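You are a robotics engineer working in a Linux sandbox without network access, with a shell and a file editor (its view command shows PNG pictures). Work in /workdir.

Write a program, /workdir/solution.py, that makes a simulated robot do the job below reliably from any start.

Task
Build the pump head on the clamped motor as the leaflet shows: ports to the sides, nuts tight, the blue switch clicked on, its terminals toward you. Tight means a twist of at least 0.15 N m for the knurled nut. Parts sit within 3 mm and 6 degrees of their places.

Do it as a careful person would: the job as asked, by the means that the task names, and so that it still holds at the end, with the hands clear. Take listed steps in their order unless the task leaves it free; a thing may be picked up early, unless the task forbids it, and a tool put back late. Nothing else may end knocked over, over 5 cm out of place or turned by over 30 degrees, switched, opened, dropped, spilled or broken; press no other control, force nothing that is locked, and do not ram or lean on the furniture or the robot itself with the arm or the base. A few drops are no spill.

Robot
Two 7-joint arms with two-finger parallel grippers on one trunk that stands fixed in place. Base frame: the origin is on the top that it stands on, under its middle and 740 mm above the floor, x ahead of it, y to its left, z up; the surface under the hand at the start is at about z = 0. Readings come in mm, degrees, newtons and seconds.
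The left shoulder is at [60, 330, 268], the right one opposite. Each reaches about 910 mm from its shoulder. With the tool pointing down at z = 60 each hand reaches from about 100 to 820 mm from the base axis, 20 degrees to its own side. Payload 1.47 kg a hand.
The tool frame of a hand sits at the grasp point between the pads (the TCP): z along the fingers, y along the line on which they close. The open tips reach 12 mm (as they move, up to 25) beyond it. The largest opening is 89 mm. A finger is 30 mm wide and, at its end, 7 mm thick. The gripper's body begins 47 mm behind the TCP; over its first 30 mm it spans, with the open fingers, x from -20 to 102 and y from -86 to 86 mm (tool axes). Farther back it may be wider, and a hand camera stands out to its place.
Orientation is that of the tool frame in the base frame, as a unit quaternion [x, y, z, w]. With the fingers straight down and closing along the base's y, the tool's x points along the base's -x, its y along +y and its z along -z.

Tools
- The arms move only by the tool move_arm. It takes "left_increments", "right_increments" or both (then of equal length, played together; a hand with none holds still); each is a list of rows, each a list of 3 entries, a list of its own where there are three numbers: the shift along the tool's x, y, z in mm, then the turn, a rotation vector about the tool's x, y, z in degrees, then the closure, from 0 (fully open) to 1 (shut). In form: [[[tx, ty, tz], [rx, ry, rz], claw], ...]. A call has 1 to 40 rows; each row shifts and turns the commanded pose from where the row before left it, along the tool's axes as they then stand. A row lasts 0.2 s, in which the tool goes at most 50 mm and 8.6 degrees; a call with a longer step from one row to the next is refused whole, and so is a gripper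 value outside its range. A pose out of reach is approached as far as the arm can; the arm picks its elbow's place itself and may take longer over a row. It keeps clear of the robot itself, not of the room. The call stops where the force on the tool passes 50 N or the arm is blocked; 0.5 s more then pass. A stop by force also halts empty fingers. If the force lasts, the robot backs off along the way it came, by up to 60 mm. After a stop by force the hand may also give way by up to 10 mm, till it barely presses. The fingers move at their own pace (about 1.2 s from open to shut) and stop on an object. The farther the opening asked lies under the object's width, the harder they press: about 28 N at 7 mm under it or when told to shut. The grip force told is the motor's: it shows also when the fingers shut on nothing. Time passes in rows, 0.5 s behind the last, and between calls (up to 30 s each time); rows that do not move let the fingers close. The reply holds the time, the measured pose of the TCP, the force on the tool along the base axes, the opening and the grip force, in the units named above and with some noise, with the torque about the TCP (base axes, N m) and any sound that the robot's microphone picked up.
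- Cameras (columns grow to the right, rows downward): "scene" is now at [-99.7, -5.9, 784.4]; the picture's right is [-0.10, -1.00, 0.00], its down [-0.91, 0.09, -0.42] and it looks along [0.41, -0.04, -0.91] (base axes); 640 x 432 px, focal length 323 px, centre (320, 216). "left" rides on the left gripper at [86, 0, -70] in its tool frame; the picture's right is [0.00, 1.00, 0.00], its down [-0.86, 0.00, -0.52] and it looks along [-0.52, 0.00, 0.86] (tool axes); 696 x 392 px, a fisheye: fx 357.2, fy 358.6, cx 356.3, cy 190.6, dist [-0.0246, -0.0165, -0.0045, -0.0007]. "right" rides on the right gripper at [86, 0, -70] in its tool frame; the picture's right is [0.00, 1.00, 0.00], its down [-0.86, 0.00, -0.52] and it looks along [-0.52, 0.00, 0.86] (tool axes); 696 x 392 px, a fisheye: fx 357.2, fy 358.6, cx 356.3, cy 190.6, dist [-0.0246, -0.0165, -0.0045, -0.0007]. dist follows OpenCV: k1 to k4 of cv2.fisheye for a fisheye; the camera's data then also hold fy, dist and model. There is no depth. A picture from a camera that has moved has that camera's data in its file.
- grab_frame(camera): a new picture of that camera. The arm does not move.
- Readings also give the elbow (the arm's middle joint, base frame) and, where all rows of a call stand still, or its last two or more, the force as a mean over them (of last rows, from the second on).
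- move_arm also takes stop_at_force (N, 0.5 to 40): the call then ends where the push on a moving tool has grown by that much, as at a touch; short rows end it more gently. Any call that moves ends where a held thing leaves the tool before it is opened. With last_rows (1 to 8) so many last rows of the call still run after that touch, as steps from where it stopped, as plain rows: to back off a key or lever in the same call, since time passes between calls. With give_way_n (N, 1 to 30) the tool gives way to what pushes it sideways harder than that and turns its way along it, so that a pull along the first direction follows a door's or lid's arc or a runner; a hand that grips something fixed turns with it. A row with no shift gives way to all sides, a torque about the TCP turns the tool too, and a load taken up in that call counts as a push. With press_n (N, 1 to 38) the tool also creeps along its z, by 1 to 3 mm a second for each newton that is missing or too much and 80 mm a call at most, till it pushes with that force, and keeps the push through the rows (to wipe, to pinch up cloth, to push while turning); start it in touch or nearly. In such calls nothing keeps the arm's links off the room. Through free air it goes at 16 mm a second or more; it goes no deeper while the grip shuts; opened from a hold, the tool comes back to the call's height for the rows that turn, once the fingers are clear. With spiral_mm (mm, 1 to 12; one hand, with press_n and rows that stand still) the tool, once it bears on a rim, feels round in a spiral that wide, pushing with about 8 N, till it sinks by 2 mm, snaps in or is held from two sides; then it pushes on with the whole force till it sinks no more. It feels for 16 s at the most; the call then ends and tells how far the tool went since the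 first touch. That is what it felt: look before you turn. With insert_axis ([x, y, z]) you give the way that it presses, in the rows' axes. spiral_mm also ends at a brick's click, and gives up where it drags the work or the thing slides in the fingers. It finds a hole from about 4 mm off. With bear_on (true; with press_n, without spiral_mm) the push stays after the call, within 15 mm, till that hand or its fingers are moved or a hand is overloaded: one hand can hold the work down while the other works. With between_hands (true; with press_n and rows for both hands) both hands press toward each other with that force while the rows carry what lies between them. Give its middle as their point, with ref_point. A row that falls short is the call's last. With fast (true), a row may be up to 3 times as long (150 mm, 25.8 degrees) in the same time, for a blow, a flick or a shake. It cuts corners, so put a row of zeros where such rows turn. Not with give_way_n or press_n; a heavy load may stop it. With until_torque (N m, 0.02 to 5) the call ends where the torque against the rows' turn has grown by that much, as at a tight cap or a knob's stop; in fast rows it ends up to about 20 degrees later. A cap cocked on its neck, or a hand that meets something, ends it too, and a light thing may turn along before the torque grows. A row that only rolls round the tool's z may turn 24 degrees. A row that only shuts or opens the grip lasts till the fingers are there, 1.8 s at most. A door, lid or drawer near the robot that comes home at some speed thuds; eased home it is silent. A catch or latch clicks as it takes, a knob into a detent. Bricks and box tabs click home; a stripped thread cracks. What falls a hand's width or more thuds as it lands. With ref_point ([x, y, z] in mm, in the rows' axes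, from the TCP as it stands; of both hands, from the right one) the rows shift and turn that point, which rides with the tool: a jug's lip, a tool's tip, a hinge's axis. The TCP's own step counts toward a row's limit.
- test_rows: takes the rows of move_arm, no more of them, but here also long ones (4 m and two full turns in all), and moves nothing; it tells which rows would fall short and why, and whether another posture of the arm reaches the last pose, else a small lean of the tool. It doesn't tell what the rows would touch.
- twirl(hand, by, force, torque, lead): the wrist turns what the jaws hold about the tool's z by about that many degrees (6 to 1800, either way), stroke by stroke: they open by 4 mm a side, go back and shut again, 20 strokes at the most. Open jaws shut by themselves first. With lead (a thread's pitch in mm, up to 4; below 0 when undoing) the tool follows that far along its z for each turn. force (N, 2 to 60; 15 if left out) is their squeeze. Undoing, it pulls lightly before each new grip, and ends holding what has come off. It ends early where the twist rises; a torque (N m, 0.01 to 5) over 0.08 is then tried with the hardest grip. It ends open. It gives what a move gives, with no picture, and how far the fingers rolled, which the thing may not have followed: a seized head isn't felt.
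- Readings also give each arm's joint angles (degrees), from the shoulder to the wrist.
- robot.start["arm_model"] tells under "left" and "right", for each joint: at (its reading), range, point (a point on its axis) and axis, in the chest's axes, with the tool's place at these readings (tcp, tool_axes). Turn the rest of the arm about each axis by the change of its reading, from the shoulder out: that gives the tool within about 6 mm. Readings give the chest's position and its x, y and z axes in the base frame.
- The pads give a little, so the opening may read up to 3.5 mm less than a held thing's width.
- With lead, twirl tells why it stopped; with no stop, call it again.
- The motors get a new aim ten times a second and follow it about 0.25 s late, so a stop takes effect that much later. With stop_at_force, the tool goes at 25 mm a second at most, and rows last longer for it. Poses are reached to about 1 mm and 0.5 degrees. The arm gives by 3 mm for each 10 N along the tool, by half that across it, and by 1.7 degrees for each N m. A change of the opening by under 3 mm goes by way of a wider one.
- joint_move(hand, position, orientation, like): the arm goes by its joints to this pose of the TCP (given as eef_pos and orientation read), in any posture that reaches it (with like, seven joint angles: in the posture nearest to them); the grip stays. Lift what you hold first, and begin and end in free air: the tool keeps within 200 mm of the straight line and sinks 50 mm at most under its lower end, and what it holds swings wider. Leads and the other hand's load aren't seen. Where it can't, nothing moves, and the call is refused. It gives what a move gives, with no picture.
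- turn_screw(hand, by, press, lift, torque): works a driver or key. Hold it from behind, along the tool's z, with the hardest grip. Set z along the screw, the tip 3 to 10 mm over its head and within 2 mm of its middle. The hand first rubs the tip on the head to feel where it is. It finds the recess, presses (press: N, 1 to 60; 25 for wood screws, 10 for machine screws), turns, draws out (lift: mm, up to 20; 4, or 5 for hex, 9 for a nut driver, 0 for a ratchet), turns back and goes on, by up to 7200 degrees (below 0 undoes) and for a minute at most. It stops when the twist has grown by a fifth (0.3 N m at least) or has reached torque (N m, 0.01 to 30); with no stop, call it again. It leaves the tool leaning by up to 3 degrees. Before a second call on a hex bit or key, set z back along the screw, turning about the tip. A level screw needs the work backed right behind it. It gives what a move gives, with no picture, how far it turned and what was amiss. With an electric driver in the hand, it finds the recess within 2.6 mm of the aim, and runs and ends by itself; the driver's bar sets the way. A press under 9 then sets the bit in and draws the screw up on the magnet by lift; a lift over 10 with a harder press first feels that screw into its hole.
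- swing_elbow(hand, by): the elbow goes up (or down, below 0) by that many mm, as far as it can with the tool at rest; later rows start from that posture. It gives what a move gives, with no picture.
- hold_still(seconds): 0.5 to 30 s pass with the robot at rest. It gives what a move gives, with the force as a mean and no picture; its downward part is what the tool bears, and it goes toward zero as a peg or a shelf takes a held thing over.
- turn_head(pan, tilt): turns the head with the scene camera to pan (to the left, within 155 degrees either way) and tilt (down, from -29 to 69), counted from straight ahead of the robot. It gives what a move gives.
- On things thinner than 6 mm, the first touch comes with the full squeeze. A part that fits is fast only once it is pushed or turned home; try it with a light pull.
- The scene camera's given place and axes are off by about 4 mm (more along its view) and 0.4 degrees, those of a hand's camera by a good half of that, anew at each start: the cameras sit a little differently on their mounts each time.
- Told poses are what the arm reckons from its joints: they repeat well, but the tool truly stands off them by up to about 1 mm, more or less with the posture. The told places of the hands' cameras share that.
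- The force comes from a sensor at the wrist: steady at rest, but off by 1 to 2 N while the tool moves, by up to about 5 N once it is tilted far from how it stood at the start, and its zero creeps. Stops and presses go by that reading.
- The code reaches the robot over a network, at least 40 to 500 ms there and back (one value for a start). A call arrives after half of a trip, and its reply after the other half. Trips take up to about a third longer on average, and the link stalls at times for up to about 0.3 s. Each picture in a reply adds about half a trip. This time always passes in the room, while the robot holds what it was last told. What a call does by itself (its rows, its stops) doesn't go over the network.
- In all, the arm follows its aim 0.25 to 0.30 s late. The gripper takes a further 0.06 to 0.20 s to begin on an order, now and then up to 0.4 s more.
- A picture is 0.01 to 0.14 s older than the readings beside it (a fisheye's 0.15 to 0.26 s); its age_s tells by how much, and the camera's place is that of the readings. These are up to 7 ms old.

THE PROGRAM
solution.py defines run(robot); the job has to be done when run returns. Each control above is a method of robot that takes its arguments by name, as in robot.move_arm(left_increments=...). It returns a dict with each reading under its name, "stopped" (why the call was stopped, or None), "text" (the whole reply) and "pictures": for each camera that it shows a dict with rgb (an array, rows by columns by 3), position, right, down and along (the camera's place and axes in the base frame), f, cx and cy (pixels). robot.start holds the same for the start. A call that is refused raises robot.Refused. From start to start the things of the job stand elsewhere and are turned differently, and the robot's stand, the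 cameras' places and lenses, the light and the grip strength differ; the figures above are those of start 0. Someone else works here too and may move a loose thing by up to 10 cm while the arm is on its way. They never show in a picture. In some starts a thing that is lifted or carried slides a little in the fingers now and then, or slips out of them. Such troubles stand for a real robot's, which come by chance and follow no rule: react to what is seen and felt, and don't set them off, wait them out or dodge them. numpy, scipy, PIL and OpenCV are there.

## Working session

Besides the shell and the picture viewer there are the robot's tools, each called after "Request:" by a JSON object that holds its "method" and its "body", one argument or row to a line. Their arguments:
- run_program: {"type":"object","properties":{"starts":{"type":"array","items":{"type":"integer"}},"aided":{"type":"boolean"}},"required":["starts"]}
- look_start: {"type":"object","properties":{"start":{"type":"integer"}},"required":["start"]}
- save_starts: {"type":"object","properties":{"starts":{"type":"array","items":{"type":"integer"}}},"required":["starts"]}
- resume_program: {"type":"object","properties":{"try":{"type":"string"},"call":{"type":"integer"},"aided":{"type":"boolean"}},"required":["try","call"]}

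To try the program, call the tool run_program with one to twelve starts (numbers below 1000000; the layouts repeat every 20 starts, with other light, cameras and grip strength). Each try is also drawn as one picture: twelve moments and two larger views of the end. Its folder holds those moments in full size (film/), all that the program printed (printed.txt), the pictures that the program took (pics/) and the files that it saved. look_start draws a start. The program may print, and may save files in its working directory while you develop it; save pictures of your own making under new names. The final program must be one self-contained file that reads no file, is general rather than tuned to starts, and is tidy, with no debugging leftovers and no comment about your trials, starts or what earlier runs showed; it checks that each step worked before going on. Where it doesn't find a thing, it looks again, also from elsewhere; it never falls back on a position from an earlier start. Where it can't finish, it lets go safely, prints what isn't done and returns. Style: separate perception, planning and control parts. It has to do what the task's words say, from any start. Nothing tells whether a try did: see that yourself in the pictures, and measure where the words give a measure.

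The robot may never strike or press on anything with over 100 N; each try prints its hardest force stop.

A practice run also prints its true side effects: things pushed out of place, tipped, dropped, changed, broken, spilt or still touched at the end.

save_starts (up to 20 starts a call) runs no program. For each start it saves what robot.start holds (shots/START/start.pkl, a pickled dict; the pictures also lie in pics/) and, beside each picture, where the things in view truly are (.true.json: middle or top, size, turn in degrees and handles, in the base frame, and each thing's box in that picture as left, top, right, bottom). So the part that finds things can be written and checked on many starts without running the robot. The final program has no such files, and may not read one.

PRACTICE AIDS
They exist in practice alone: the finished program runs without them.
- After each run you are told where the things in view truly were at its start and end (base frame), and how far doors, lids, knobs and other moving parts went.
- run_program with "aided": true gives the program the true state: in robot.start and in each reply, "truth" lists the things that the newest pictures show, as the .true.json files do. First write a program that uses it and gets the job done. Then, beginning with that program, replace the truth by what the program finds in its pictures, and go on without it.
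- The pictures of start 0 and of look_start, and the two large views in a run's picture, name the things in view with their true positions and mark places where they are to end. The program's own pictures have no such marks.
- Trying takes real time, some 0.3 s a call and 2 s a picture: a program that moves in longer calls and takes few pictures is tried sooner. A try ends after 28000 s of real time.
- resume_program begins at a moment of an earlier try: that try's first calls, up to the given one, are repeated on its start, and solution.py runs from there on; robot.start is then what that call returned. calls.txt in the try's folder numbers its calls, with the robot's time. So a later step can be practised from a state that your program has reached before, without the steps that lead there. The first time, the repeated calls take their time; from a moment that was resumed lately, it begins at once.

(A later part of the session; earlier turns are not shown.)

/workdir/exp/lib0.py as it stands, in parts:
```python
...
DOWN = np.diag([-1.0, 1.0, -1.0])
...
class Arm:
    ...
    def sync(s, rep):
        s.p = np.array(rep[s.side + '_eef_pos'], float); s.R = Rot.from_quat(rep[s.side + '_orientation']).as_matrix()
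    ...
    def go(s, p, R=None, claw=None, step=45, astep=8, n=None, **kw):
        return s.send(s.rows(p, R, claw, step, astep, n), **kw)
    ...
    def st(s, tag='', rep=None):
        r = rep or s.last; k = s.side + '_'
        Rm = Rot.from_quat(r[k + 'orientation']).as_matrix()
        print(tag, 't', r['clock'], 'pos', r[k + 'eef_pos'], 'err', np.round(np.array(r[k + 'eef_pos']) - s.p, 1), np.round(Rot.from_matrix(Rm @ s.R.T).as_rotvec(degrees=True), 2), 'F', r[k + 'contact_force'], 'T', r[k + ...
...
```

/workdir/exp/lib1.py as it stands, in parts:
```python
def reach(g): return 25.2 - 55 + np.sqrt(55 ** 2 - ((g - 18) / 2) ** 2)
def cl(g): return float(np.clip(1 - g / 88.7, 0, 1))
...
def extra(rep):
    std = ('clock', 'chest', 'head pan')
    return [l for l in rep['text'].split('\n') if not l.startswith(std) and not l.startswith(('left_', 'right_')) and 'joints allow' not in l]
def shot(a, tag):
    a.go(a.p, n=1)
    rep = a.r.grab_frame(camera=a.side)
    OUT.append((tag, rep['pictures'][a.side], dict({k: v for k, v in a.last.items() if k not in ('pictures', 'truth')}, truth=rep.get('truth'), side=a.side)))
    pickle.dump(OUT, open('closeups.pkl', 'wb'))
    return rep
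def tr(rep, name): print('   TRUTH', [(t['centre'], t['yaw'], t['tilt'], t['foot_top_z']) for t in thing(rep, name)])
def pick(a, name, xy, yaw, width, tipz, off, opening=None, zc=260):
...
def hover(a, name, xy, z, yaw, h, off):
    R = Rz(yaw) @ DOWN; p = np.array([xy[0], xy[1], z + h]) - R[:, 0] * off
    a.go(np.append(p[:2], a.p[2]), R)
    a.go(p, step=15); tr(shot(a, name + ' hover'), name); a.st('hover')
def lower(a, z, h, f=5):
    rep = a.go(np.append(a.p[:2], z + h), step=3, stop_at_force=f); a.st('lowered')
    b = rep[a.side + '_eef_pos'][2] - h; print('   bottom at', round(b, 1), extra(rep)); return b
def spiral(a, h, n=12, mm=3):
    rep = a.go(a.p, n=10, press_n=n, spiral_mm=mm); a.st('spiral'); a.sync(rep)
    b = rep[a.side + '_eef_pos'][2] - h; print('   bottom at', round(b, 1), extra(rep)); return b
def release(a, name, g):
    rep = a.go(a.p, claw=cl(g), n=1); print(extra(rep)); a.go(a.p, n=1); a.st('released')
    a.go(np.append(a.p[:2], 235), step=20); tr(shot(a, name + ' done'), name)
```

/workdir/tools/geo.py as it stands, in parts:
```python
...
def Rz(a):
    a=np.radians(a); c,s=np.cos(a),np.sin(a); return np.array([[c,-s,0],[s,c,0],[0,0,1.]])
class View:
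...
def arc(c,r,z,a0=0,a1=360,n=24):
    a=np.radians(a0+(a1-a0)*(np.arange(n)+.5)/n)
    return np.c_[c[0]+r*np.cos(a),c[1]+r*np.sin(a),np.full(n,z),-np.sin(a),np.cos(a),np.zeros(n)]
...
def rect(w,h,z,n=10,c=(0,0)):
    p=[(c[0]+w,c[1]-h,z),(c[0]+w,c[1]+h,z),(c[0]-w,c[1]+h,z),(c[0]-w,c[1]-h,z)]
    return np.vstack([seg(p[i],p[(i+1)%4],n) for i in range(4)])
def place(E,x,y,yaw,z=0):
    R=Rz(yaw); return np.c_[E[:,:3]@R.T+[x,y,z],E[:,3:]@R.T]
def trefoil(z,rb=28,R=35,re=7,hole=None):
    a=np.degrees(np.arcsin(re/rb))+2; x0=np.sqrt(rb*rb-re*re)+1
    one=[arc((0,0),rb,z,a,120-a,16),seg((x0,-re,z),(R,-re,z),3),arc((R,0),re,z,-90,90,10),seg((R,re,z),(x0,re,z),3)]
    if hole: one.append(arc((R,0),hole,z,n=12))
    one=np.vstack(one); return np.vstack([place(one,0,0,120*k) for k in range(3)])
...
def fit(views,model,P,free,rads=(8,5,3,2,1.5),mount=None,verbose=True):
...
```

```bash
cd /workdir; grep -a STOPPED runs/009_start3/printed.txt | grep -av "changed by"; sed -n 105,122p runs/009_start3/calls.txt | tr '\n' ';'; python3 - <<'E'
import cv2,pickle,numpy as np
o=pickle.load(open('runs/009_start3/closeups.pkl','rb'))
print([(i,t) for i,(t,_,_) in enumerate(o)])
f=lambda i: cv2.resize(o[i][1]['rgb'][92:,156:556,::-1],(480,360),interpolation=cv2.INTER_CUBIC)
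cv2.imwrite('tmp/a.png',np.vstack([np.hstack([f(i) for i in r]) for r in ((1,5,6,7),(8,9,12,13),(17,18,19,20))]))
E
```

```text
STOPPED stopped in row 10 (left hand): the held thing left the tool; the commanded pose is now the measured one
105 171.0 s move_arm;106 172.2 s move_arm;107 173.0 s grab_frame;108 174.5 s move_arm;109 175.7 s move_arm;110 176.1 s grab_frame;111 178.4 s move_arm;112 181.8 s move_arm;113 183.7 s move_arm;114 184.9 s move_arm;115 185.4 s grab_frame;116 189.8 s move_arm;117 191.1 s move_arm;118 191.6 s grab_frame;119 197.8 s move_arm;120 199.2 s move_arm;121 201.2 s move_arm;122 202.4 s move_arm;[(0, 'cam tilt'), (1, 'cam tilt grip'), (2, 'cam moved'), (3, 'cam bearing pre'), (4, 'cam bearing grip'), (5, 'cam bearing held'), (6, 'cam bearing hover'), (7, 'cam bearing near'), (8, 'cam bearing done'), (9, 'drive housing pre'), (10, 'drive housing grip'), (11, 'drive housing held'), (12, 'drive housing hover'), (13, 'drive housing low'), (14, 'drive housing done'), (15, 'pump diaphragm pre'), (16, 'pump diaphragm grip'), (17, 'pump diaphragm held'), (18, 'pump diaphragm hover'), (19, 'pump diaphragm low'), (20, 'pump diaphragm done'), (21, 'valve plate pre'), (22, 'valve plate grip'), (23, 'valve plate held'), (24, 'valve plate hover'), (25, 'valve plate low'), (26, 'valve plate done'), (27, 'motor'), (28, 'motor'), (29, 'motor'), (30, 'motor'), (31, 'motor'), (32, 'motor'), (33, 'motor'), (34, 'motor')]
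```

View /workdir/tmp/a.png

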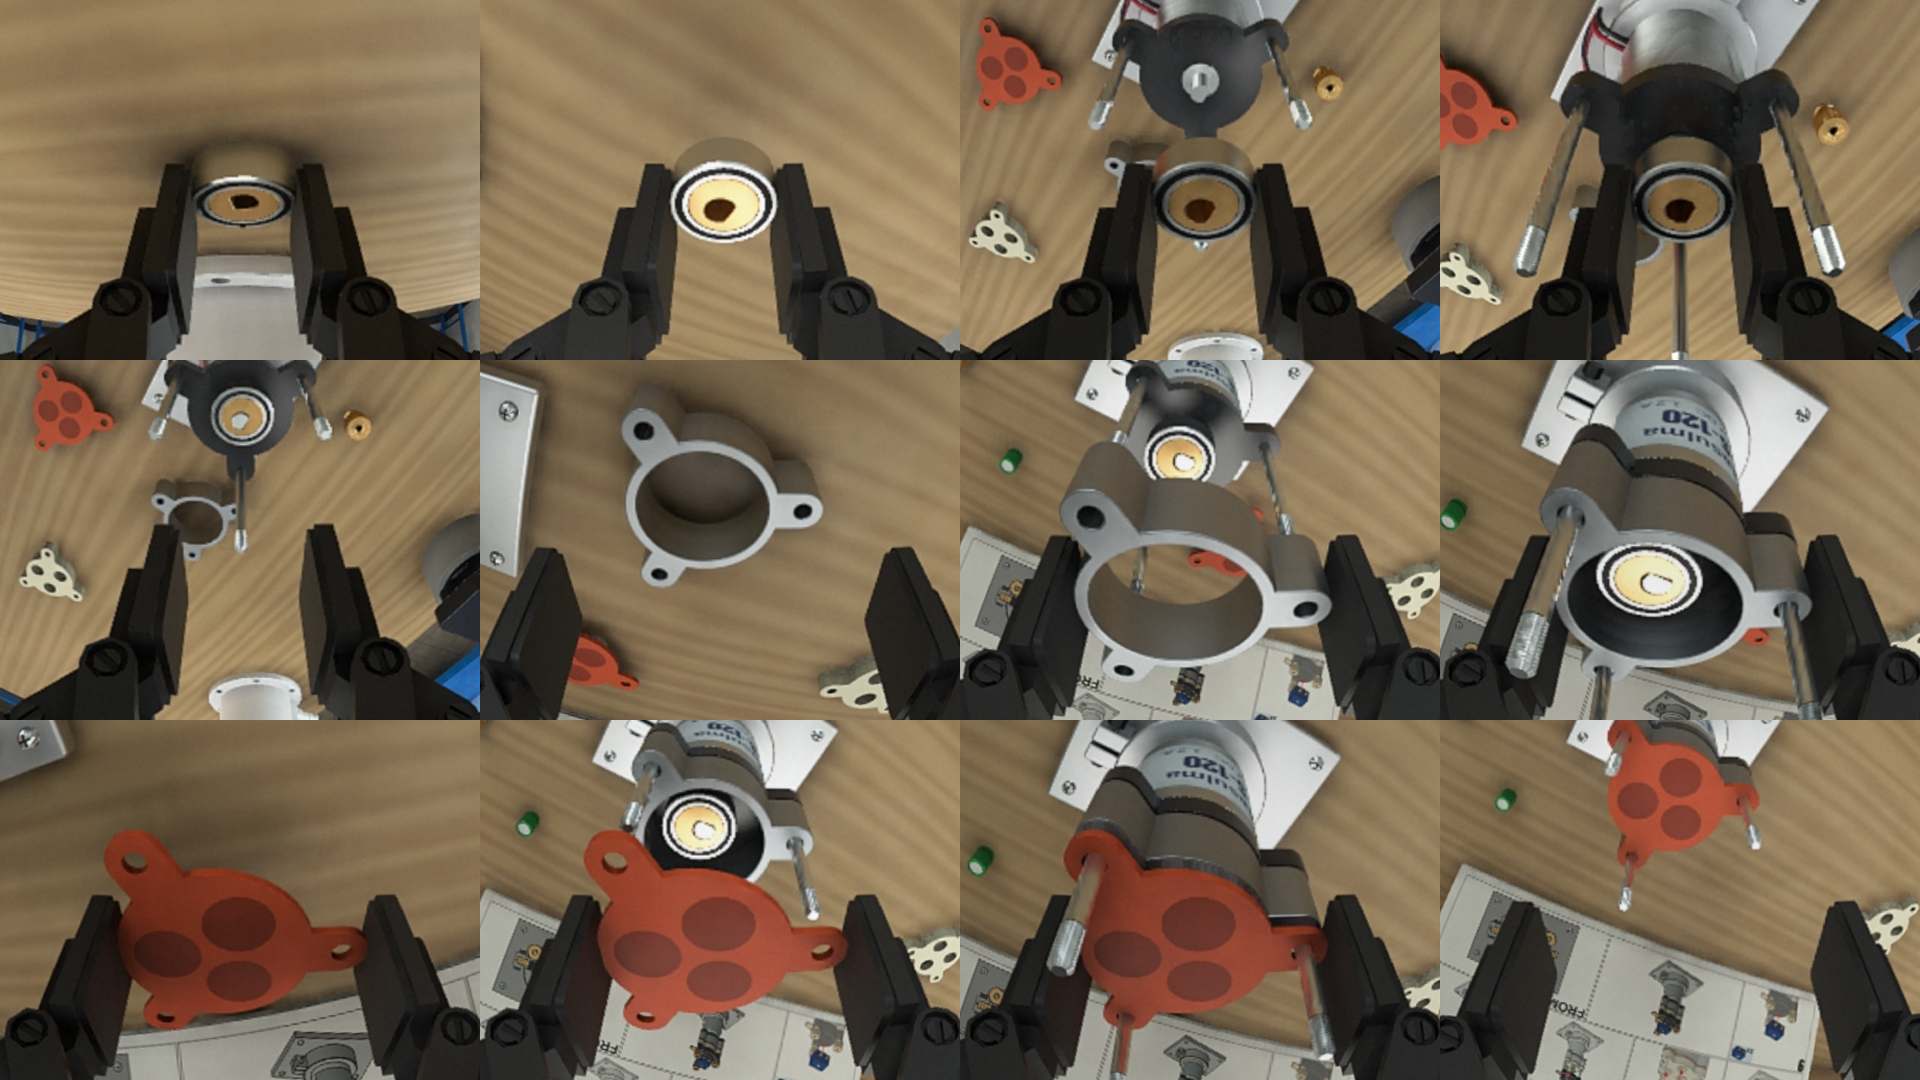

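```bash
cd /workdir; cat > tmp/f3.py <<'E'
import sys; sys.path.insert(0,'tools')
from geo import *
o=pickle.load(open('runs/009_start3/closeups.pkl','rb'))
V=[View(p) for t,p,r in o[27:35]]
def model(P,v):
    E=np.vstack([trefoil(P['zf'],27,35,7.5),rect(50,65,P['zp'],20)]+[arc(Rz(60+120*k)[:2,0]*13,9.5,P['zf']) for k in range(3)])
    return place(E,P['x'],P['y'],P['yaw'])
P=dict(x=300,y=-50,yaw=0,zf=131,zp=8)
P,m=fit(V,model,P,list(P),rads=(6,4,3,2,1.5))
for v in V: fit([v],model,P,['x','y','yaw'],rads=(2,1.5),mount=m)
pickle.dump((P,m),open('tmp/cal3R.pkl','wb'))
V4=[View(p) for t,p,r in pickle.load(open('runs/004_start3/closeups.pkl','rb'))]
def cov(P,v):
    E=np.vstack([trefoil(18,27,35,7.5,3),rect(12,15,24),rect(7.4,10.5,24)])
    return place(E,P['x'],P['y'],P['yaw'],P['z'])
fit(V4[19:23],cov,dict(x=224,y=-222,yaw=48.5,z=0),['x','y','yaw','z'],rads=(4,2,1.5),mount=m)
def sw(P,v): return place(rect(P['w'],P['h'],P['z']),P['x'],P['y'],P['yaw'])
P=dict(x=389,y=-530,yaw=98.5,w=13,h=17,z=25)
P,_=fit(V4[31:37],sw,P,list(P),rads=(4,3,2,1.5),mount=m)
E
python3 tmp/f3.py
cat > exp/e7.py <<'E'
def run(robot):
    L = Arm(robot, 'left'); Rr = Arm(robot, 'right'); L.claw = 1
    M = np.array([300.24, -49.64]); name = 'valve plate'; h = 3 + reach(68.5)
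    L.p = np.array([368.3, 230.5, 260]); L.R = Rz(15.2) @ DOWN
    for i in range(4):
        L.go(L.p, n=10); L.st()
    hover(L, name, M + [7.75, 0], 174, 90, h, 0)
    if L.last['left_finger_gap'] < 50: return
    b = lower(L, 129, h)
    release(L, name, 78)
    L.go([330, 400, 330], DOWN)
E
cat exp/lib0.py exp/lib1.py exp/e7.py > solution.py
```

```text
{'x': 300.23, 'y': -50.62, 'yaw': -0.25, 'zf': 130.77, 'zp': 6.87} [-0.75  1.49 -1.17  0.02  0.39  0.11] mad 0.218
{'x': 300.19, 'y': -50.61, 'yaw': -0.29} [-0.75  1.49 -1.17  0.02  0.39  0.11] mad 0.167
{'x': 300.33, 'y': -50.42, 'yaw': -0.28} [-0.75  1.49 -1.17  0.02  0.39  0.11] mad 0.141
{'x': 300.27, 'y': -50.71, 'yaw': -0.25} [-0.75  1.49 -1.17  0.02  0.39  0.11] mad 0.181
{'x': 300.09, 'y': -50.59, 'yaw': -0.28} [-0.75  1.49 -1.17  0.02  0.39  0.11] mad 0.194
{'x': 300.22, 'y': -50.69, 'yaw': -0.23} [-0.75  1.49 -1.17  0.02  0.39  0.11] mad 0.145
{'x': 300.21, 'y': -50.52, 'yaw': -0.19} [-0.75  1.49 -1.17  0.02  0.39  0.11] mad 0.179
{'x': 300.35, 'y': -50.68, 'yaw': -0.29} [-0.75  1.49 -1.17  0.02  0.39  0.11] mad 0.152
{'x': 300.19, 'y': -50.47, 'yaw': -0.33} [-0.75  1.49 -1.17  0.02  0.39  0.11] mad 0.202
{'x': 223.55, 'y': -221.73, 'yaw': 49.0, 'z': 0.16} [-0.75  1.49 -1.17  0.02  0.39  0.11] mad 0.224
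{'x': 388.94, 'y': -530.21, 'yaw': 98.86, 'w': 12.86, 'h': 16.84, 'z': 24.88} [-0.75  1.49 -1.17  0.02  0.39  0.11] mad 0.298
```

Request:
{"method": "resume_program", "body": {
  "try": "009_start3",
  "call": 111,
  "aided": true
}}

```text
start 3: the program ran to its end; ended at 198 s after 8 calls; force stops 0; side effects: none; picture: runs/010_start3/film.png
truly, at the start (base frame, mm): cam bearing middle [185.0, 308.0, 6.0], turned -179.0 degrees; drive housing middle [274.0, 82.0, 12.0], turned -99.0 degrees; pump diaphragm middle [408.0, 46.0, 6.0], turned -135.0 degrees; valve plate middle [368.0, 230.0, 6.0], turned -165.0 degrees; check valve middle [418.0, -141.0, 9.0], turned -48.0 degrees; check valve middle [491.0, -254.0, 9.0], turned 170.0 degrees; check valve middle [538.0, -364.0, 9.0], turned -135.0 degrees; head cover middle [228.0, -215.0, 12.0], turned -41.0 degrees; knurled nut middle [190.0, -382.0, 11.0], turned -61.0 degrees; knurled nut middle [200.0, -53.0, 11.0], turned 131.0 degrees; knurled nut middle [358.0, -208.0, 11.0], turned 15.0 degrees; pressure switch middle [389.0, -534.0, 13.0], turned 9.0 degrees; leaflet middle [595.0, 51.0, 133.0], turned -87.0 degrees
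truly, at the end (base frame, mm): drive housing middle [308.0, -50.0, 116.0], turned -90.0 degrees; pump diaphragm middle [308.0, -50.0, 125.0], turned -90.0 degrees; valve plate middle [337.0, 57.0, 6.0], turned -173.0 degrees; check valve middle [418.0, -141.0, 9.0], turned -48.0 degrees; check valve middle [491.0, -254.0, 9.0], turned 170.0 degrees; check valve middle [538.0, -364.0, 9.0], turned -135.0 degrees; head cover middle [228.0, -215.0, 12.0], turned -41.0 degrees; knurled nut middle [190.0, -382.0, 11.0], turned -61.0 degrees; knurled nut middle [200.0, -53.0, 11.0], turned 131.0 degrees; knurled nut middle [358.0, -208.0, 11.0], turned 15.0 degrees; pressure switch middle [389.0, -534.0, 13.0], turned 9.0 degrees; leaflet middle [595.0, 51.0, 133.0], turned -87.0 degrees
 t 181.5 pos [366.3, 231.2, 259.3] err [-2.   0.7 -0.7] [-0.33 -0.16  0.2 ] F [-0.4, 0.3, -0.3] T [-0.04, -0.06, 0.01] gap 69.6 g 27.1 q [34.5, -31.5, -14.0, 139.8, -7.4, 70.9, -139.6]
 t 184.4 pos [366.3, 231.2, 259.3] err [-2.   0.7 -0.7] [-0.33 -0.16  0.2 ] F [-0.2, -0.2, -0.3] T [0.04, -0.02, 0.01] gap 69.6 g 27.2 q [34.5, -31.5, -14.0, 139.8, -7.4, 70.9, -139.6]
 t 187.5 pos [366.3, 231.2, 259.3] err [-2.   0.7 -0.7] [-0.33 -0.16  0.2 ] F [-0.2, 0.1, -0.6] T [0.0, -0.03, 0.0] gap 69.6 g 27.7 q [34.5, -31.5, -14.0, 139.8, -7.4, 70.9, -139.6]
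 t 190.4 pos [366.3, 231.2, 259.3] err [-2.   0.7 -0.7] [-0.33 -0.16  0.2 ] F [-0.1, 0.1, -0.2] T [0.0, -0.01, 0.0] gap 69.6 g 26.9 q [34.5, -31.5, -14.0, 139.8, -7.4, 70.9, -139.6]
STOPPED stopped in row 10 (left hand): the held thing left the tool; the commanded pose is now the measured one
   TRUTH [([337.0, 57.0, 6.0], -173.0, 0, [0.0, 12.0])]
hover t 197.0 pos [308.1, -49.3, 195.7] err [ 0.1  0.3 -0.4] [0.16 0.16 0.  ] F [-0.1, -0.3, 0.4] T [0.05, -0.01, 0.01] gap 0.0 g 21.7 q [36.4, -1.1, 20.4, 123.7, 0.4, 57.4, -33.1]
```

```bash
cd /workdir; cat runs/010_start3/calls.txt | tail -3; cat > exp/e8.py <<'E'
def run(robot):
    L = Arm(robot, 'left'); Rr = Arm(robot, 'right'); L.claw = 1
    M = np.array([300.24, -49.64]); name = 'valve plate'
    h = pick(L, name, np.array([337, 57]) - 7.75 * Rz(-83)[:2, 0] + 7.75 * Rz(157)[:2, 0], 247 - 0, 69.5, 3, 0)
    hover(L, name, M + [7.75, 0], 174, 90, h, 0)
    if L.last['left_finger_gap'] < 50: return
    b = lower(L, 129, h)
    if b > 150:
        spiral(L, h); lower(L, 129, h)
    release(L, name, 78)
    L.go([330, 400, 330], DOWN)
    M = np.array([300.23, -50.62]); name = 'check valve'; a = Rr
    for xy, ang, yaw, off in (((418, -141), 180, 0, -4), ((491, -254), 60, -120, -4), ((538, -364), 300, -60, 4)):
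        h = pick(a, name, xy, 0 if ang != 180 else 20, 14, 11.5, off)
        hover(a, name, M + 15 * Rz(ang)[:2, 0], 148, yaw, h, off)
        if a.last['right_finger_gap'] < 10: return
        if lower(a, 133, h) > 139: spiral(a, h)
        release(a, name, 18)
    name = 'head cover'
    h = pick(a, name, np.array([223.55, -221.73]) + 7.75 * Rz(49)[:2, 0], -41, 69.5, 4, 0)
    hover(a, name, M + [7.75, 0], 174, -90.25, h, 0)
    if a.last['right_finger_gap'] < 10: return
    if lower(a, 141, h) > 150:
        spiral(a, h); lower(a, 141, h)
    release(a, name, 78)
E
cat exp/lib0.py exp/lib1.py exp/e8.py > solution.py
```

```text
117 195.8 s move_arm
118 197.0 s move_arm
119 197.5 s grab_frame
```

Request:
{"method": "resume_program", "body": {
  "try": "010_start3",
  "call": 118,
  "aided": true
}}

```text
start 3: the program ran to its end; ended at 229 s after 18 calls; force stops 0; side effects: none; picture: runs/011_start3/film.png
truly, at the start (base frame, mm): cam bearing middle [185.0, 308.0, 6.0], turned -179.0 degrees; drive housing middle [274.0, 82.0, 12.0], turned -99.0 degrees; pump diaphragm middle [408.0, 46.0, 6.0], turned -135.0 degrees; valve plate middle [368.0, 230.0, 6.0], turned -165.0 degrees; check valve middle [418.0, -141.0, 9.0], turned -48.0 degrees; check valve middle [491.0, -254.0, 9.0], turned 170.0 degrees; check valve middle [538.0, -364.0, 9.0], turned -135.0 degrees; head cover middle [228.0, -215.0, 12.0], turned -41.0 degrees; knurled nut middle [190.0, -382.0, 11.0], turned -61.0 degrees; knurled nut middle [200.0, -53.0, 11.0], turned 131.0 degrees; knurled nut middle [358.0, -208.0, 11.0], turned 15.0 degrees; pressure switch middle [389.0, -534.0, 13.0], turned 9.0 degrees; leaflet middle [595.0, 51.0, 133.0],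 turned -87.0 degrees
truly, at the end (base frame, mm): drive housing middle [308.0, -50.0, 116.0], turned -90.0 degrees; pump diaphragm middle [308.0, -50.0, 125.0], turned -90.0 degrees; valve plate middle [307.0, -36.0, 137.0], turned -27.0 degrees; check valve middle [418.0, -141.0, 9.0], turned -48.0 degrees; check valve middle [491.0, -254.0, 9.0], turned 170.0 degrees; check valve middle [538.0, -364.0, 9.0], turned -135.0 degrees; head cover middle [228.0, -215.0, 12.0], turned -41.0 degrees; knurled nut middle [190.0, -382.0, 11.0], turned -61.0 degrees; knurled nut middle [200.0, -53.0, 11.0], turned 131.0 degrees; knurled nut middle [358.0, -208.0, 11.0], turned 15.0 degrees; pressure switch middle [389.0, -534.0, 13.0], turned 9.0 degrees; leaflet middle [595.0, 51.0, 133.0], turned -87.0 degrees
at valve plate t 208.7 pos [329.1, 67.5, 21.4] err [ 0.2 -0.2 -0.7] [0.   0.   0.16] F [0.0, -0.2, 0.1] T [0.02, 0.01, 0.01] gap 85.3 g 0.1 q [16.1, 8.8, 26.7, 148.5, -9.8, 23.9, 118.6]
gripped t 213.0 pos [330.1, 67.5, 24.3] err [ 1.2 -0.2  2.2] [0.   0.   0.16] F [-1.3, 0.5, 8.1] T [0.03, 0.03, 0.0] gap 0.0 g 17.7 q [15.9, 8.4, 26.9, 148.4, -9.2, 24.4, 118.0]
   TRUTH [([307.0, -36.0, 137.0], -27.0, 0, [131.0, 143.0])]
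up t 220.1 pos [328.4, 68.1, 259.9] err [-0.5  0.4 -0.1] [-0.1  -0.06  0.16] F [-0.5, -0.3, 0.1] T [0.05, -0.06, 0.02] gap 0.0 g 18.8 q [16.0, -21.7, 24.8, 131.1, 9.6, 68.9, 102.9]
   TRUTH [([307.0, -36.0, 137.0], -27.0, 0, [131.0, 143.0])]
hover t 228.3 pos [308.7, -49.8, 195.9] err [ 0.7 -0.2 -0.2] [ 0.16 -0.16  0.16] F [-0.2, 0.1, -0.1] T [-0.01, -0.04, 0.01] gap 0.0 g 18.2 q [35.4, -0.9, 21.4, 123.4, 0.1, 57.5, -33.1]
```

```bash
cd /workdir; grep -av -E "^(right_|left_|chest|head|STOPPED.*changed|up |at |released)" runs/011_start3/printed.txt | sed 's/ q \[.*//; s/the force on the tool changed.*//' | cut -c1-260
```

```text
gripped t 213.0 pos [330.1, 67.5, 24.3] err [ 1.2 -0.2  2.2] [0.   0.   0.16] F [-1.3, 0.5, 8.1] T [0.03, 0.03, 0.0] gap 0.0 g 17.7
   TRUTH [([307.0, -36.0, 137.0], -27.0, 0, [131.0, 143.0])]
   TRUTH [([307.0, -36.0, 137.0], -27.0, 0, [131.0, 143.0])]
hover t 228.3 pos [308.7, -49.8, 195.9] err [ 0.7 -0.2 -0.2] [ 0.16 -0.16  0.16] F [-0.2, 0.1, -0.1] T [-0.01, -0.04, 0.01] gap 0.0 g 18.2
```

```bash
cd /workdir; python3 -c "
import cv2
im=cv2.imread('runs/011_start3/film.png');print(im.shape);cv2.imwrite('tmp/a.png',cv2.resize(im,None,fx=1400/im.shape[1],fy=1400/im.shape[1],interpolation=cv2.INTER_AREA))"; sed -n 110,122p runs/011_start3/calls.txt | tr '\n' ';'
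```

```text
(1000, 1280, 3)
110 176.1 s grab_frame;111 178.4 s move_arm;112 181.5 s move_arm;113 184.4 s move_arm;114 187.5 s move_arm;115 190.4 s move_arm;116 193.4 s move_arm;117 195.4 s move_arm;118 196.6 s move_arm;119 198.2 s move_arm;120 203.3 s move_arm;121 205.3 s move_arm;122 206.5 s move_arm;
```

View /workdir/tmp/a.png

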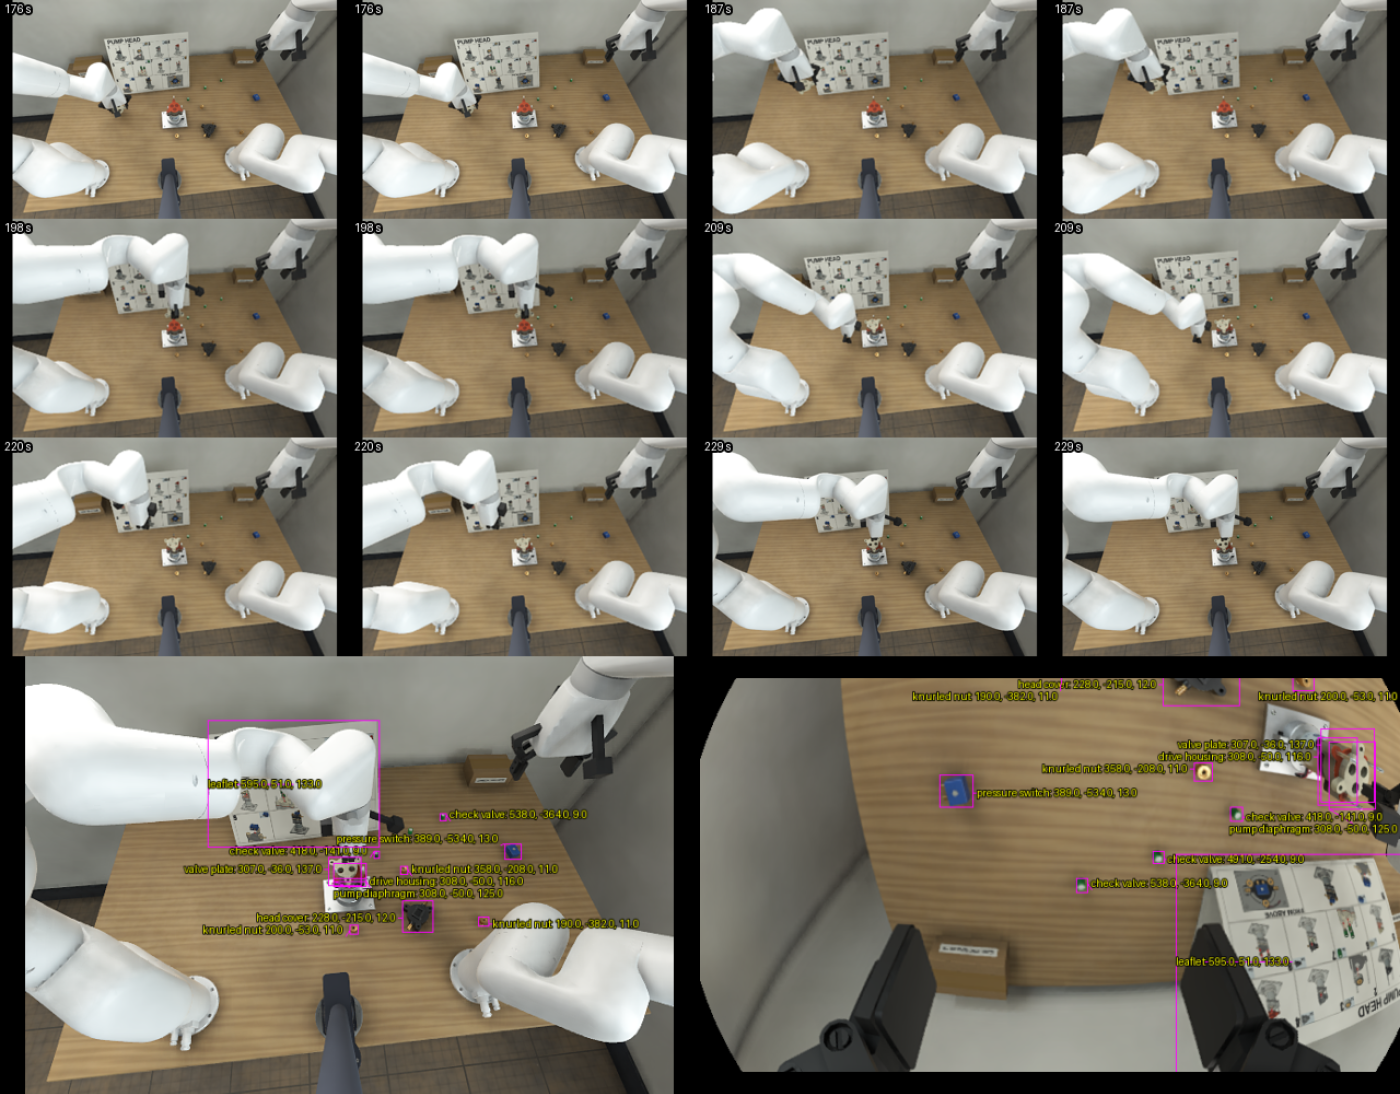

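```bash
cd /workdir
python3 - <<'E'
s=open('/workdir/exp/e8.py').read()
s=s.replace("    h = pick(L, name, np.array([337, 57]) - 7.75 * Rz(-83)[:2, 0] + 7.75 * Rz(157)[:2, 0], 247 - 0, 69.5, 3, 0)\n","    h = 3 + reach(68.5)\n")
open('/workdir/exp/e8.py','w').write(s)
E
cat exp/lib0.py exp/lib1.py exp/e8.py > solution.py
```

```text
(no output)
```

Request:
{"method": "resume_program", "body": {
  "try": "010_start3",
  "call": 118,
  "aided": true
}}

```text
start 3: the program ran to its end; ended at 392 s after 114 calls; force stops 0; side effects: none; picture: runs/012_start3/film.png
truly, at the start (base frame, mm): cam bearing middle [185.0, 308.0, 6.0], turned -179.0 degrees; drive housing middle [274.0, 82.0, 12.0], turned -99.0 degrees; pump diaphragm middle [408.0, 46.0, 6.0], turned -135.0 degrees; valve plate middle [368.0, 230.0, 6.0], turned -165.0 degrees; check valve middle [418.0, -141.0, 9.0], turned -48.0 degrees; check valve middle [491.0, -254.0, 9.0], turned 170.0 degrees; check valve middle [538.0, -364.0, 9.0], turned -135.0 degrees; head cover middle [228.0, -215.0, 12.0], turned -41.0 degrees; knurled nut middle [190.0, -382.0, 11.0], turned -61.0 degrees; knurled nut middle [200.0, -53.0, 11.0], turned 131.0 degrees; knurled nut middle [358.0, -208.0, 11.0], turned 15.0 degrees; pressure switch middle [389.0, -534.0, 13.0], turned 9.0 degrees; leaflet middle [595.0, 51.0, 133.0], turned -87.0 degrees
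truly, at the end (base frame, mm): drive housing middle [308.0, -50.0, 116.0], turned -90.0 degrees; pump diaphragm middle [308.0, -50.0, 125.0], turned -90.0 degrees; valve plate middle [308.0, -51.0, 137.0], turned -90.0 degrees; check valve middle [285.0, -51.0, 144.0], turned -69.0 degrees; check valve middle [308.0, -38.0, 144.0], turned 49.0 degrees; head cover middle [308.0, -50.0, 155.0], turned -90.0 degrees; knurled nut middle [190.0, -382.0, 11.0], turned -61.0 degrees; knurled nut middle [200.0, -53.0, 11.0], turned 131.0 degrees; knurled nut middle [358.0, -208.0, 11.0], turned 15.0 degrees; pressure switch middle [389.0, -534.0, 13.0], turned 9.0 degrees; leaflet middle [595.0, 51.0, 133.0], turned -87.0 degrees
t 364.2 pos [229.0, -216.4, 23.6] err [ 0.4 -0.5  0.5] [-0.15 -0.07 -0.22] F [0.1, 0.2, 0.6] T [-0.01, 0.04, 0.0] gap 69.6 g 27.1 q [78.0, -41.6, -68.2, 177.2, -65.4, 42.9, -64.6]
   TRUTH [([228.0, -215.0, 51.0], -41.0, 0, [39.0, 63.0])]
up t 371.3 pos [228.5, -215.1, 259.7] err [-0.1  0.8 -0.3] [-0.15 -0.07 -0.22] F [0.3, 0.2, -0.5] T [-0.03, 0.04, -0.02] gap 69.6 g 26.9 q [80.3, -68.3, -27.8, 152.6, -25.8, 93.1, -70.9]
   TRUTH [([308.0, -49.0, 185.0], -90.0, 0, [173.0, 198.0])]
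hover t 377.0 pos [307.7, -50.0, 196.9] err [-0.3  0.6 -0.2] [-0.   -0.16  0.09] F [0.2, 0.0, -0.4] T [-0.01, 0.03, 0.0] gap 69.6 g 27.7 q [82.9, -19.5, -32.4, 138.9, -12.2, 58.3, -31.3]
STOPPED stopped in row 3 (right hand): the force on the tool changed by as much as was asked; the commanded pose now lies on the row's line, as far along as the tool got
lowered t 379.3 pos [307.8, -49.6, 192.9] err [0. 0. 0.] [0. 0. 0.] F [-0.2, -0.4, 0.5] T [0.0, 0.03, 0.02] gap 69.6 g 27.8 q [82.9, -19.1, -32.5, 139.3, -12.0, 57.5, -31.5]
   bottom at 169.8 ["stopped in row 3 (right hand): the force on the tool changed by as much as was asked; the commanded pose now lies on the row's line, as far along as the tool got"]
STOPPED stopped in row 10 (right hand): it sank and bears again, or is held from two sides; the commanded pose is now the measured one
spiral t 383.7 pos [307.8, -51.2, 165.6] err [0. 0. 0.] [0. 0. 0.] F [-0.3, -0.3, 1.5] T [-0.04, 0.0, 0.0] gap 69.6 g 27.3 q [82.3, -16.4, -32.9, 142.1, -11.2, 52.4, -32.0]
   bottom at 142.5 ['the right tool went since the first touch: [-0.4, -0.5, -16.3]', 'stopped in row 10 (right hand): it sank and bears again, or is held from two sides; the commanded pose is now the measured one']
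STOPPED stopped in row 1 (right hand): the force on the tool changed by as much as was asked; the commanded pose now lies on the row's line, as far along as the tool got
lowered t 385.4 pos [308.1, -50.7, 165.6] err [0. 0. 0.] [0. 0. 0.] F [0.4, 0.1, 0.5] T [-0.01, 0.04, -0.01] gap 69.6 g 27.6 q [82.3, -16.4, -32.9, 142.1, -11.2, 52.3, -32.1]
   bottom at 142.5 ["stopped in row 1 (right hand): the force on the tool changed by as much as was asked; the commanded pose now lies on the row's line, as far along as the tool got"]
[]
released t 388.1 pos [308.1, -50.7, 165.5] err [ 0.   0.  -0.1] [0. 0. 0.] F [0.2, 0.0, 0.2] T [-0.02, 0.02, 0.0] gap 77.7 g 0.1 q [82.3, -16.4, -32.9, 142.1, -11.2, 52.3, -32.1]
   TRUTH [([308.0, -50.0, 155.0], -90.0, 0, [143.0, 167.0])]
```

```bash
cd /workdir; grep -av -E "^(right_|left_|chest|head|STOPPED.*changed|up |at |released)" runs/012_start3/printed.txt | sed 's/ q \[.*//; s/the force on the tool changed.*//' | cut -c1-260
```

```text
   TRUTH [([309.0, -49.0, 180.0], -90.0, 0, [173.0, 186.0])]
hover t 200.4 pos [309.1, -49.7, 195.6] err [ 1.1 -0.1 -0.5] [-0.16  0.16  0.08] F [-0.4, -0.1, -0.3] T [0.02, -0.05, 0.01] gap 69.6 g 26.7
lowered t 203.5 pos [307.6, -50.3, 179.9] err [0. 0. 0.] [0. 0. 0.] F [-0.8, -2.2, -1.3] T [0.04, -0.02, 0.02] gap 69.6 g 26.9
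   bottom at 157.8 ["stopped in row 8 (left hand): 
STOPPED stopped in row 10 (left hand): it sank and bears again, or is held from two sides; the commanded pose is now the measured one
spiral t 212.8 pos [307.4, -50.0, 152.5] err [0. 0. 0.] [0. 0. 0.] F [-0.6, -0.2, 0.9] T [0.04, 0.02, 0.01] gap 69.6 g 28.1
   bottom at 130.4 ['the left tool went since the first touch: [-0.8, 0.1, -0.4]', 'stopped in row 10 (left hand): it sank and bears again, or is held from two sides; the commanded pose is now the measured one']
lowered t 214.3 pos [307.3, -50.5, 152.5] err [0. 0. 0.] [0. 0. 0.] F [-0.4, -0.3, 0.7] T [0.03, -0.03, 0.01] gap 69.6 g 27.9
   bottom at 130.4 ["stopped in row 1 (left hand): 
[]
   TRUTH [([308.0, -50.0, 137.0], -90.0, 0, [131.0, 143.0])]
gripped t 237.6 pos [412.9, -143.3, 36.0] err [-1.3 -0.9 -0.6] [0.   0.   0.04] F [0.0, 0.1, 0.2] T [-0.02, -0.01, 0.0] gap 13.9 g 27.7
   TRUTH [([419.0, -141.0, 49.0], -49.0, 0, [40.0, 58.0]), ([491.0, -254.0, 9.0], 170.0, 0, [0.0, 18.0]), ([538.0, -364.0, 9.0], -135.0, 0, [0.0, 18.0])]
   TRUTH [([286.0, -52.0, 157.0], -68.0, 0, [148.0, 166.0]), ([491.0, -254.0, 9.0], 170.0, 0, [0.0, 18.0]), ([538.0, -364.0, 9.0], -135.0, 0, [0.0, 18.0])]
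hover t 250.5 pos [280.0, -52.1, 184.0] err [-1.2 -1.5 -0.6] [0.   0.23 0.11] F [0.0, 0.1, 0.1] T [-0.02, 0.01, 0.0] gap 13.9 g 27.9
lowered t 253.0 pos [280.0, -51.9, 178.9] err [0. 0. 0.] [0. 0. 0.] F [-0.1, 0.2, 0.5] T [-0.06, 0.0, 0.0] gap 13.9 g 27.7
   bottom at 142.3 ["stopped in row 4 (right hand): 
STOPPED stopped in row 10 (right hand): it sank and bears again, or is held from two sides; the commanded pose is now the measured one
spiral t 257.8 pos [278.6, -49.8, 170.9] err [0. 0. 0.] [0. 0. 0.] F [-0.3, -0.2, 1.5] T [-0.02, -0.01, 0.0] gap 13.9 g 27.8
   bottom at 134.3 ['the right tool went since the first touch: [-2.3, 1.0, -8.2]', 'stopped in row 10 (right hand): it sank and bears again, or is held from two sides; the commanded pose is now the measured one']
[]
   TRUTH [([285.0, -50.0, 144.0], -68.0, 0, [135.0, 153.0]), ([491.0, -254.0, 9.0], 170.0, 0, [0.0, 18.0]), ([538.0, -364.0, 9.0], -135.0, 0, [0.0, 18.0])]
gripped t 277.7 pos [487.5, -253.4, 36.4] err [ 0.5  0.6 -0.2] [ 0.   -0.23  0.11] F [0.1, 0.1, 0.2] T [-0.03, 0.01, 0.0] gap 13.6 g 27.8
   TRUTH [([285.0, -50.0, 144.0], -68.0, 0, [135.0, 153.0]), ([491.0, -254.0, 50.0], 169.0, 0, [40.0, 59.0]), ([538.0, -364.0, 9.0], -135.0, 0, [0.0, 18.0])]
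   TRUTH [([285.0, -50.0, 144.0], -68.0, 0, [135.0, 153.0]), ([309.0, -37.0, 157.0], 50.0, 1, [148.0, 166.0]), ([538.0, -364.0, 9.0], -135.0, 0, [0.0, 18.0])]
hover t 292.3 pos [310.1, -34.1, 184.6] err [ 0.4  0.1 -0. ] [ 0.16 -0.04  0.26] F [-0.1, 0.3, 0.3] T [-0.06, -0.01, 0.0] gap 13.6 g 27.7
lowered t 294.7 pos [310.7, -33.5, 179.4] err [0. 0. 0.] [0. 0. 0.] F [-0.2, 0.2, 0.5] T [-0.03, 0.0, 0.0] gap 13.6 g 27.6
   bottom at 142.8 ["stopped in row 4 (right hand): 
STOPPED stopped in row 10 (right hand): it sank and bears again, or is held from two sides; the commanded pose is now the measured one
spiral t 299.5 pos [308.3, -33.0, 171.2] err [0. 0. 0.] [0. 0. 0.] F [-0.5, -0.3, 1.4] T [-0.04, -0.01, 0.0] gap 13.6 g 27.5
   bottom at 134.6 ['the right tool went since the first touch: [-2.9, -0.2, -7.9]', 'stopped in row 10 (right hand): it sank and bears again, or is held from two sides; the commanded pose is now the measured one']
[]
   TRUTH [([284.0, -49.0, 144.0], -69.0, 0, [135.0, 153.0]), ([307.0, -36.0, 144.0], 49.0, 0, [135.0, 153.0]), ([538.0, -364.0, 9.0], -135.0, 0, [0.0, 18.0])]
gripped t 320.9 pos [542.2, -363.9, 34.9] err [ 0.2  0.1 -1.7] [ 0.34  0.11 -0.11] F [0.3, 0.2, 0.0] T [-0.04, 0.04, 0.0] gap 13.9 g 27.6
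   TRUTH [([284.0, -49.0, 144.0], -69.0, 0, [135.0, 153.0]), ([307.0, -36.0, 144.0], 49.0, 0, [135.0, 153.0]), ([538.0, -364.0, 49.0], -135.0, 0, [40.0, 58.0])]
   TRUTH [([284.0, -49.0, 144.0], -69.0, 0, [135.0, 153.0]), ([307.0, -36.0, 144.0], 49.0, 0, [135.0, 153.0]), ([308.0, -63.0, 159.0], 165.0, 0, [150.0, 168.0])]
hover t 334.3 pos [310.1, -66.4, 184.3] err [ 0.4  0.7 -0.3] [ 0.16  0.04 -0.16] F [0.1, 0.2, 0.2] T [-0.03, 0.02, 0.01] gap 13.9 g 27.3
lowered t 336.9 pos [310.3, -66.8, 176.7] err [0. 0. 0.] [0. 0. 0.] F [0.1, 0.1, 0.1] T [-0.02, 0.02, 0.0] gap 13.9 g 28.2
   bottom at 140.1 ["stopped in row 5 (right hand): 
STOPPED stopped in row 10 (right hand): it sank and bears again, or is held from two sides; the commanded pose is now the measured one
spiral t 345.5 pos [309.1, -68.4, 168.9] err [0. 0. 0.] [0. 0. 0.] F [-0.1, -0.1, 1.6] T [0.01, 0.05, 0.0] gap 13.9 g 27.5
   bottom at 132.3 ['the right tool went since the first touch: [-1.5, -2.4, -0.8]', 'stopped in row 10 (right hand): it sank and bears again, or is held from two sides; the commanded pose is now the measured one']
[]
   TRUTH [([285.0, -51.0, 144.0], -69.0, 0, [135.0, 153.0]), ([308.0, -38.0, 144.0], 49.0, 0, [135.0, 153.0]), ([307.0, -64.0, 144.0], 166.0, 0, [135.0, 153.0])]
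gripped t 364.2 pos [229.0, -216.4, 23.6] err [ 0.4 -0.5  0.5] [-0.15 -0.07 -0.22] F [0.1, 0.2, 0.6] T [-0.01, 0.04, 0.0] gap 69.6 g 27.1
   TRUTH [([228.0, -215.0, 51.0], -41.0, 0, [39.0, 63.0])]
   TRUTH [([308.0, -49.0, 185.0], -90.0, 0, [173.0, 198.0])]
hover t 377.0 pos [307.7, -50.0, 196.9] err [-0.3  0.6 -0.2] [-0.   -0.16  0.09] F [0.2, 0.0, -0.4] T [-0.01, 0.03, 0.0] gap 69.6 g 27.7
lowered t 379.3 pos [307.8, -49.6, 192.9] err [0. 0. 0.] [0. 0. 0.] F [-0.2, -0.4, 0.5] T [0.0, 0.03, 0.02] gap 69.6 g 27.8
   bottom at 169.8 ["stopped in row 3 (right hand): 
STOPPED stopped in row 10 (right hand): it sank and bears again, or is held from two sides; the commanded pose is now the measured one
spiral t 383.7 pos [307.8, -51.2, 165.6] err [0. 0. 0.] [0. 0. 0.] F [-0.3, -0.3, 1.5] T [-0.04, 0.0, 0.0] gap 69.6 g 27.3
   bottom at 142.5 ['the right tool went since the first touch: [-0.4, -0.5, -16.3]', 'stopped in row 10 (right hand): it sank and bears again, or is held from two sides; the commanded pose is now the measured one']
lowered t 385.4 pos [308.1, -50.7, 165.6] err [0. 0. 0.] [0. 0. 0.] F [0.4, 0.1, 0.5] T [-0.01, 0.04, -0.01] gap 69.6 g 27.6
   bottom at 142.5 ["stopped in row 1 (right hand): 
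[]
   TRUTH [([308.0, -50.0, 155.0], -90.0, 0, [143.0, 167.0])]
```

```bash
cd /workdir; ls runs; tail -2 runs/012_start3/calls.txt
cat > exp/e9.py <<'E'
def run(robot):
    a = Arm(robot, 'right'); a.claw = cl(78)
    M = np.array([300.23, -50.62]); name = 'knurled nut'
    for xy, ang, yaw, pyaw in (((358, -208), 0, -90, -90), ((200, -53), 120, 0, -60)):
        h = pick(a, name, xy, yaw, 19, 11, 0)
        hover(a, name, M + 35 * Rz(ang)[:2, 0], 174, pyaw, h, 0)
        if a.last['right_finger_gap'] < 10: return
        b = lower(a, 160, h)
        shot(a, 'nut low')
        if ang: spiral(a, h, 8, 2)
        tr(shot(a, 'nut low'), name)
        for i in range(4):
            rep = robot.twirl(hand='right', by=1800, force=15, torque=0.25, lead=0.8)
            a.last = rep; a.st('twirl'); a.sync(rep); print(extra(rep), rep['stopped'], list(rep.keys())[-8:]); tr(rep, name)
            if rep['stopped']: break
        a.claw = cl(rep['right_finger_gap'])
        release(a, name, 28)
E
cat exp/lib0.py exp/lib1.py exp/e9.py > solution.py
```

```text
002_start3
003_start3
004_start3
005_start3
006_start3
007_start3
008_start3
009_start3
010_start3
011_start3
012_start3
231 391.1 s move_arm
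232 391.6 s grab_frame
```

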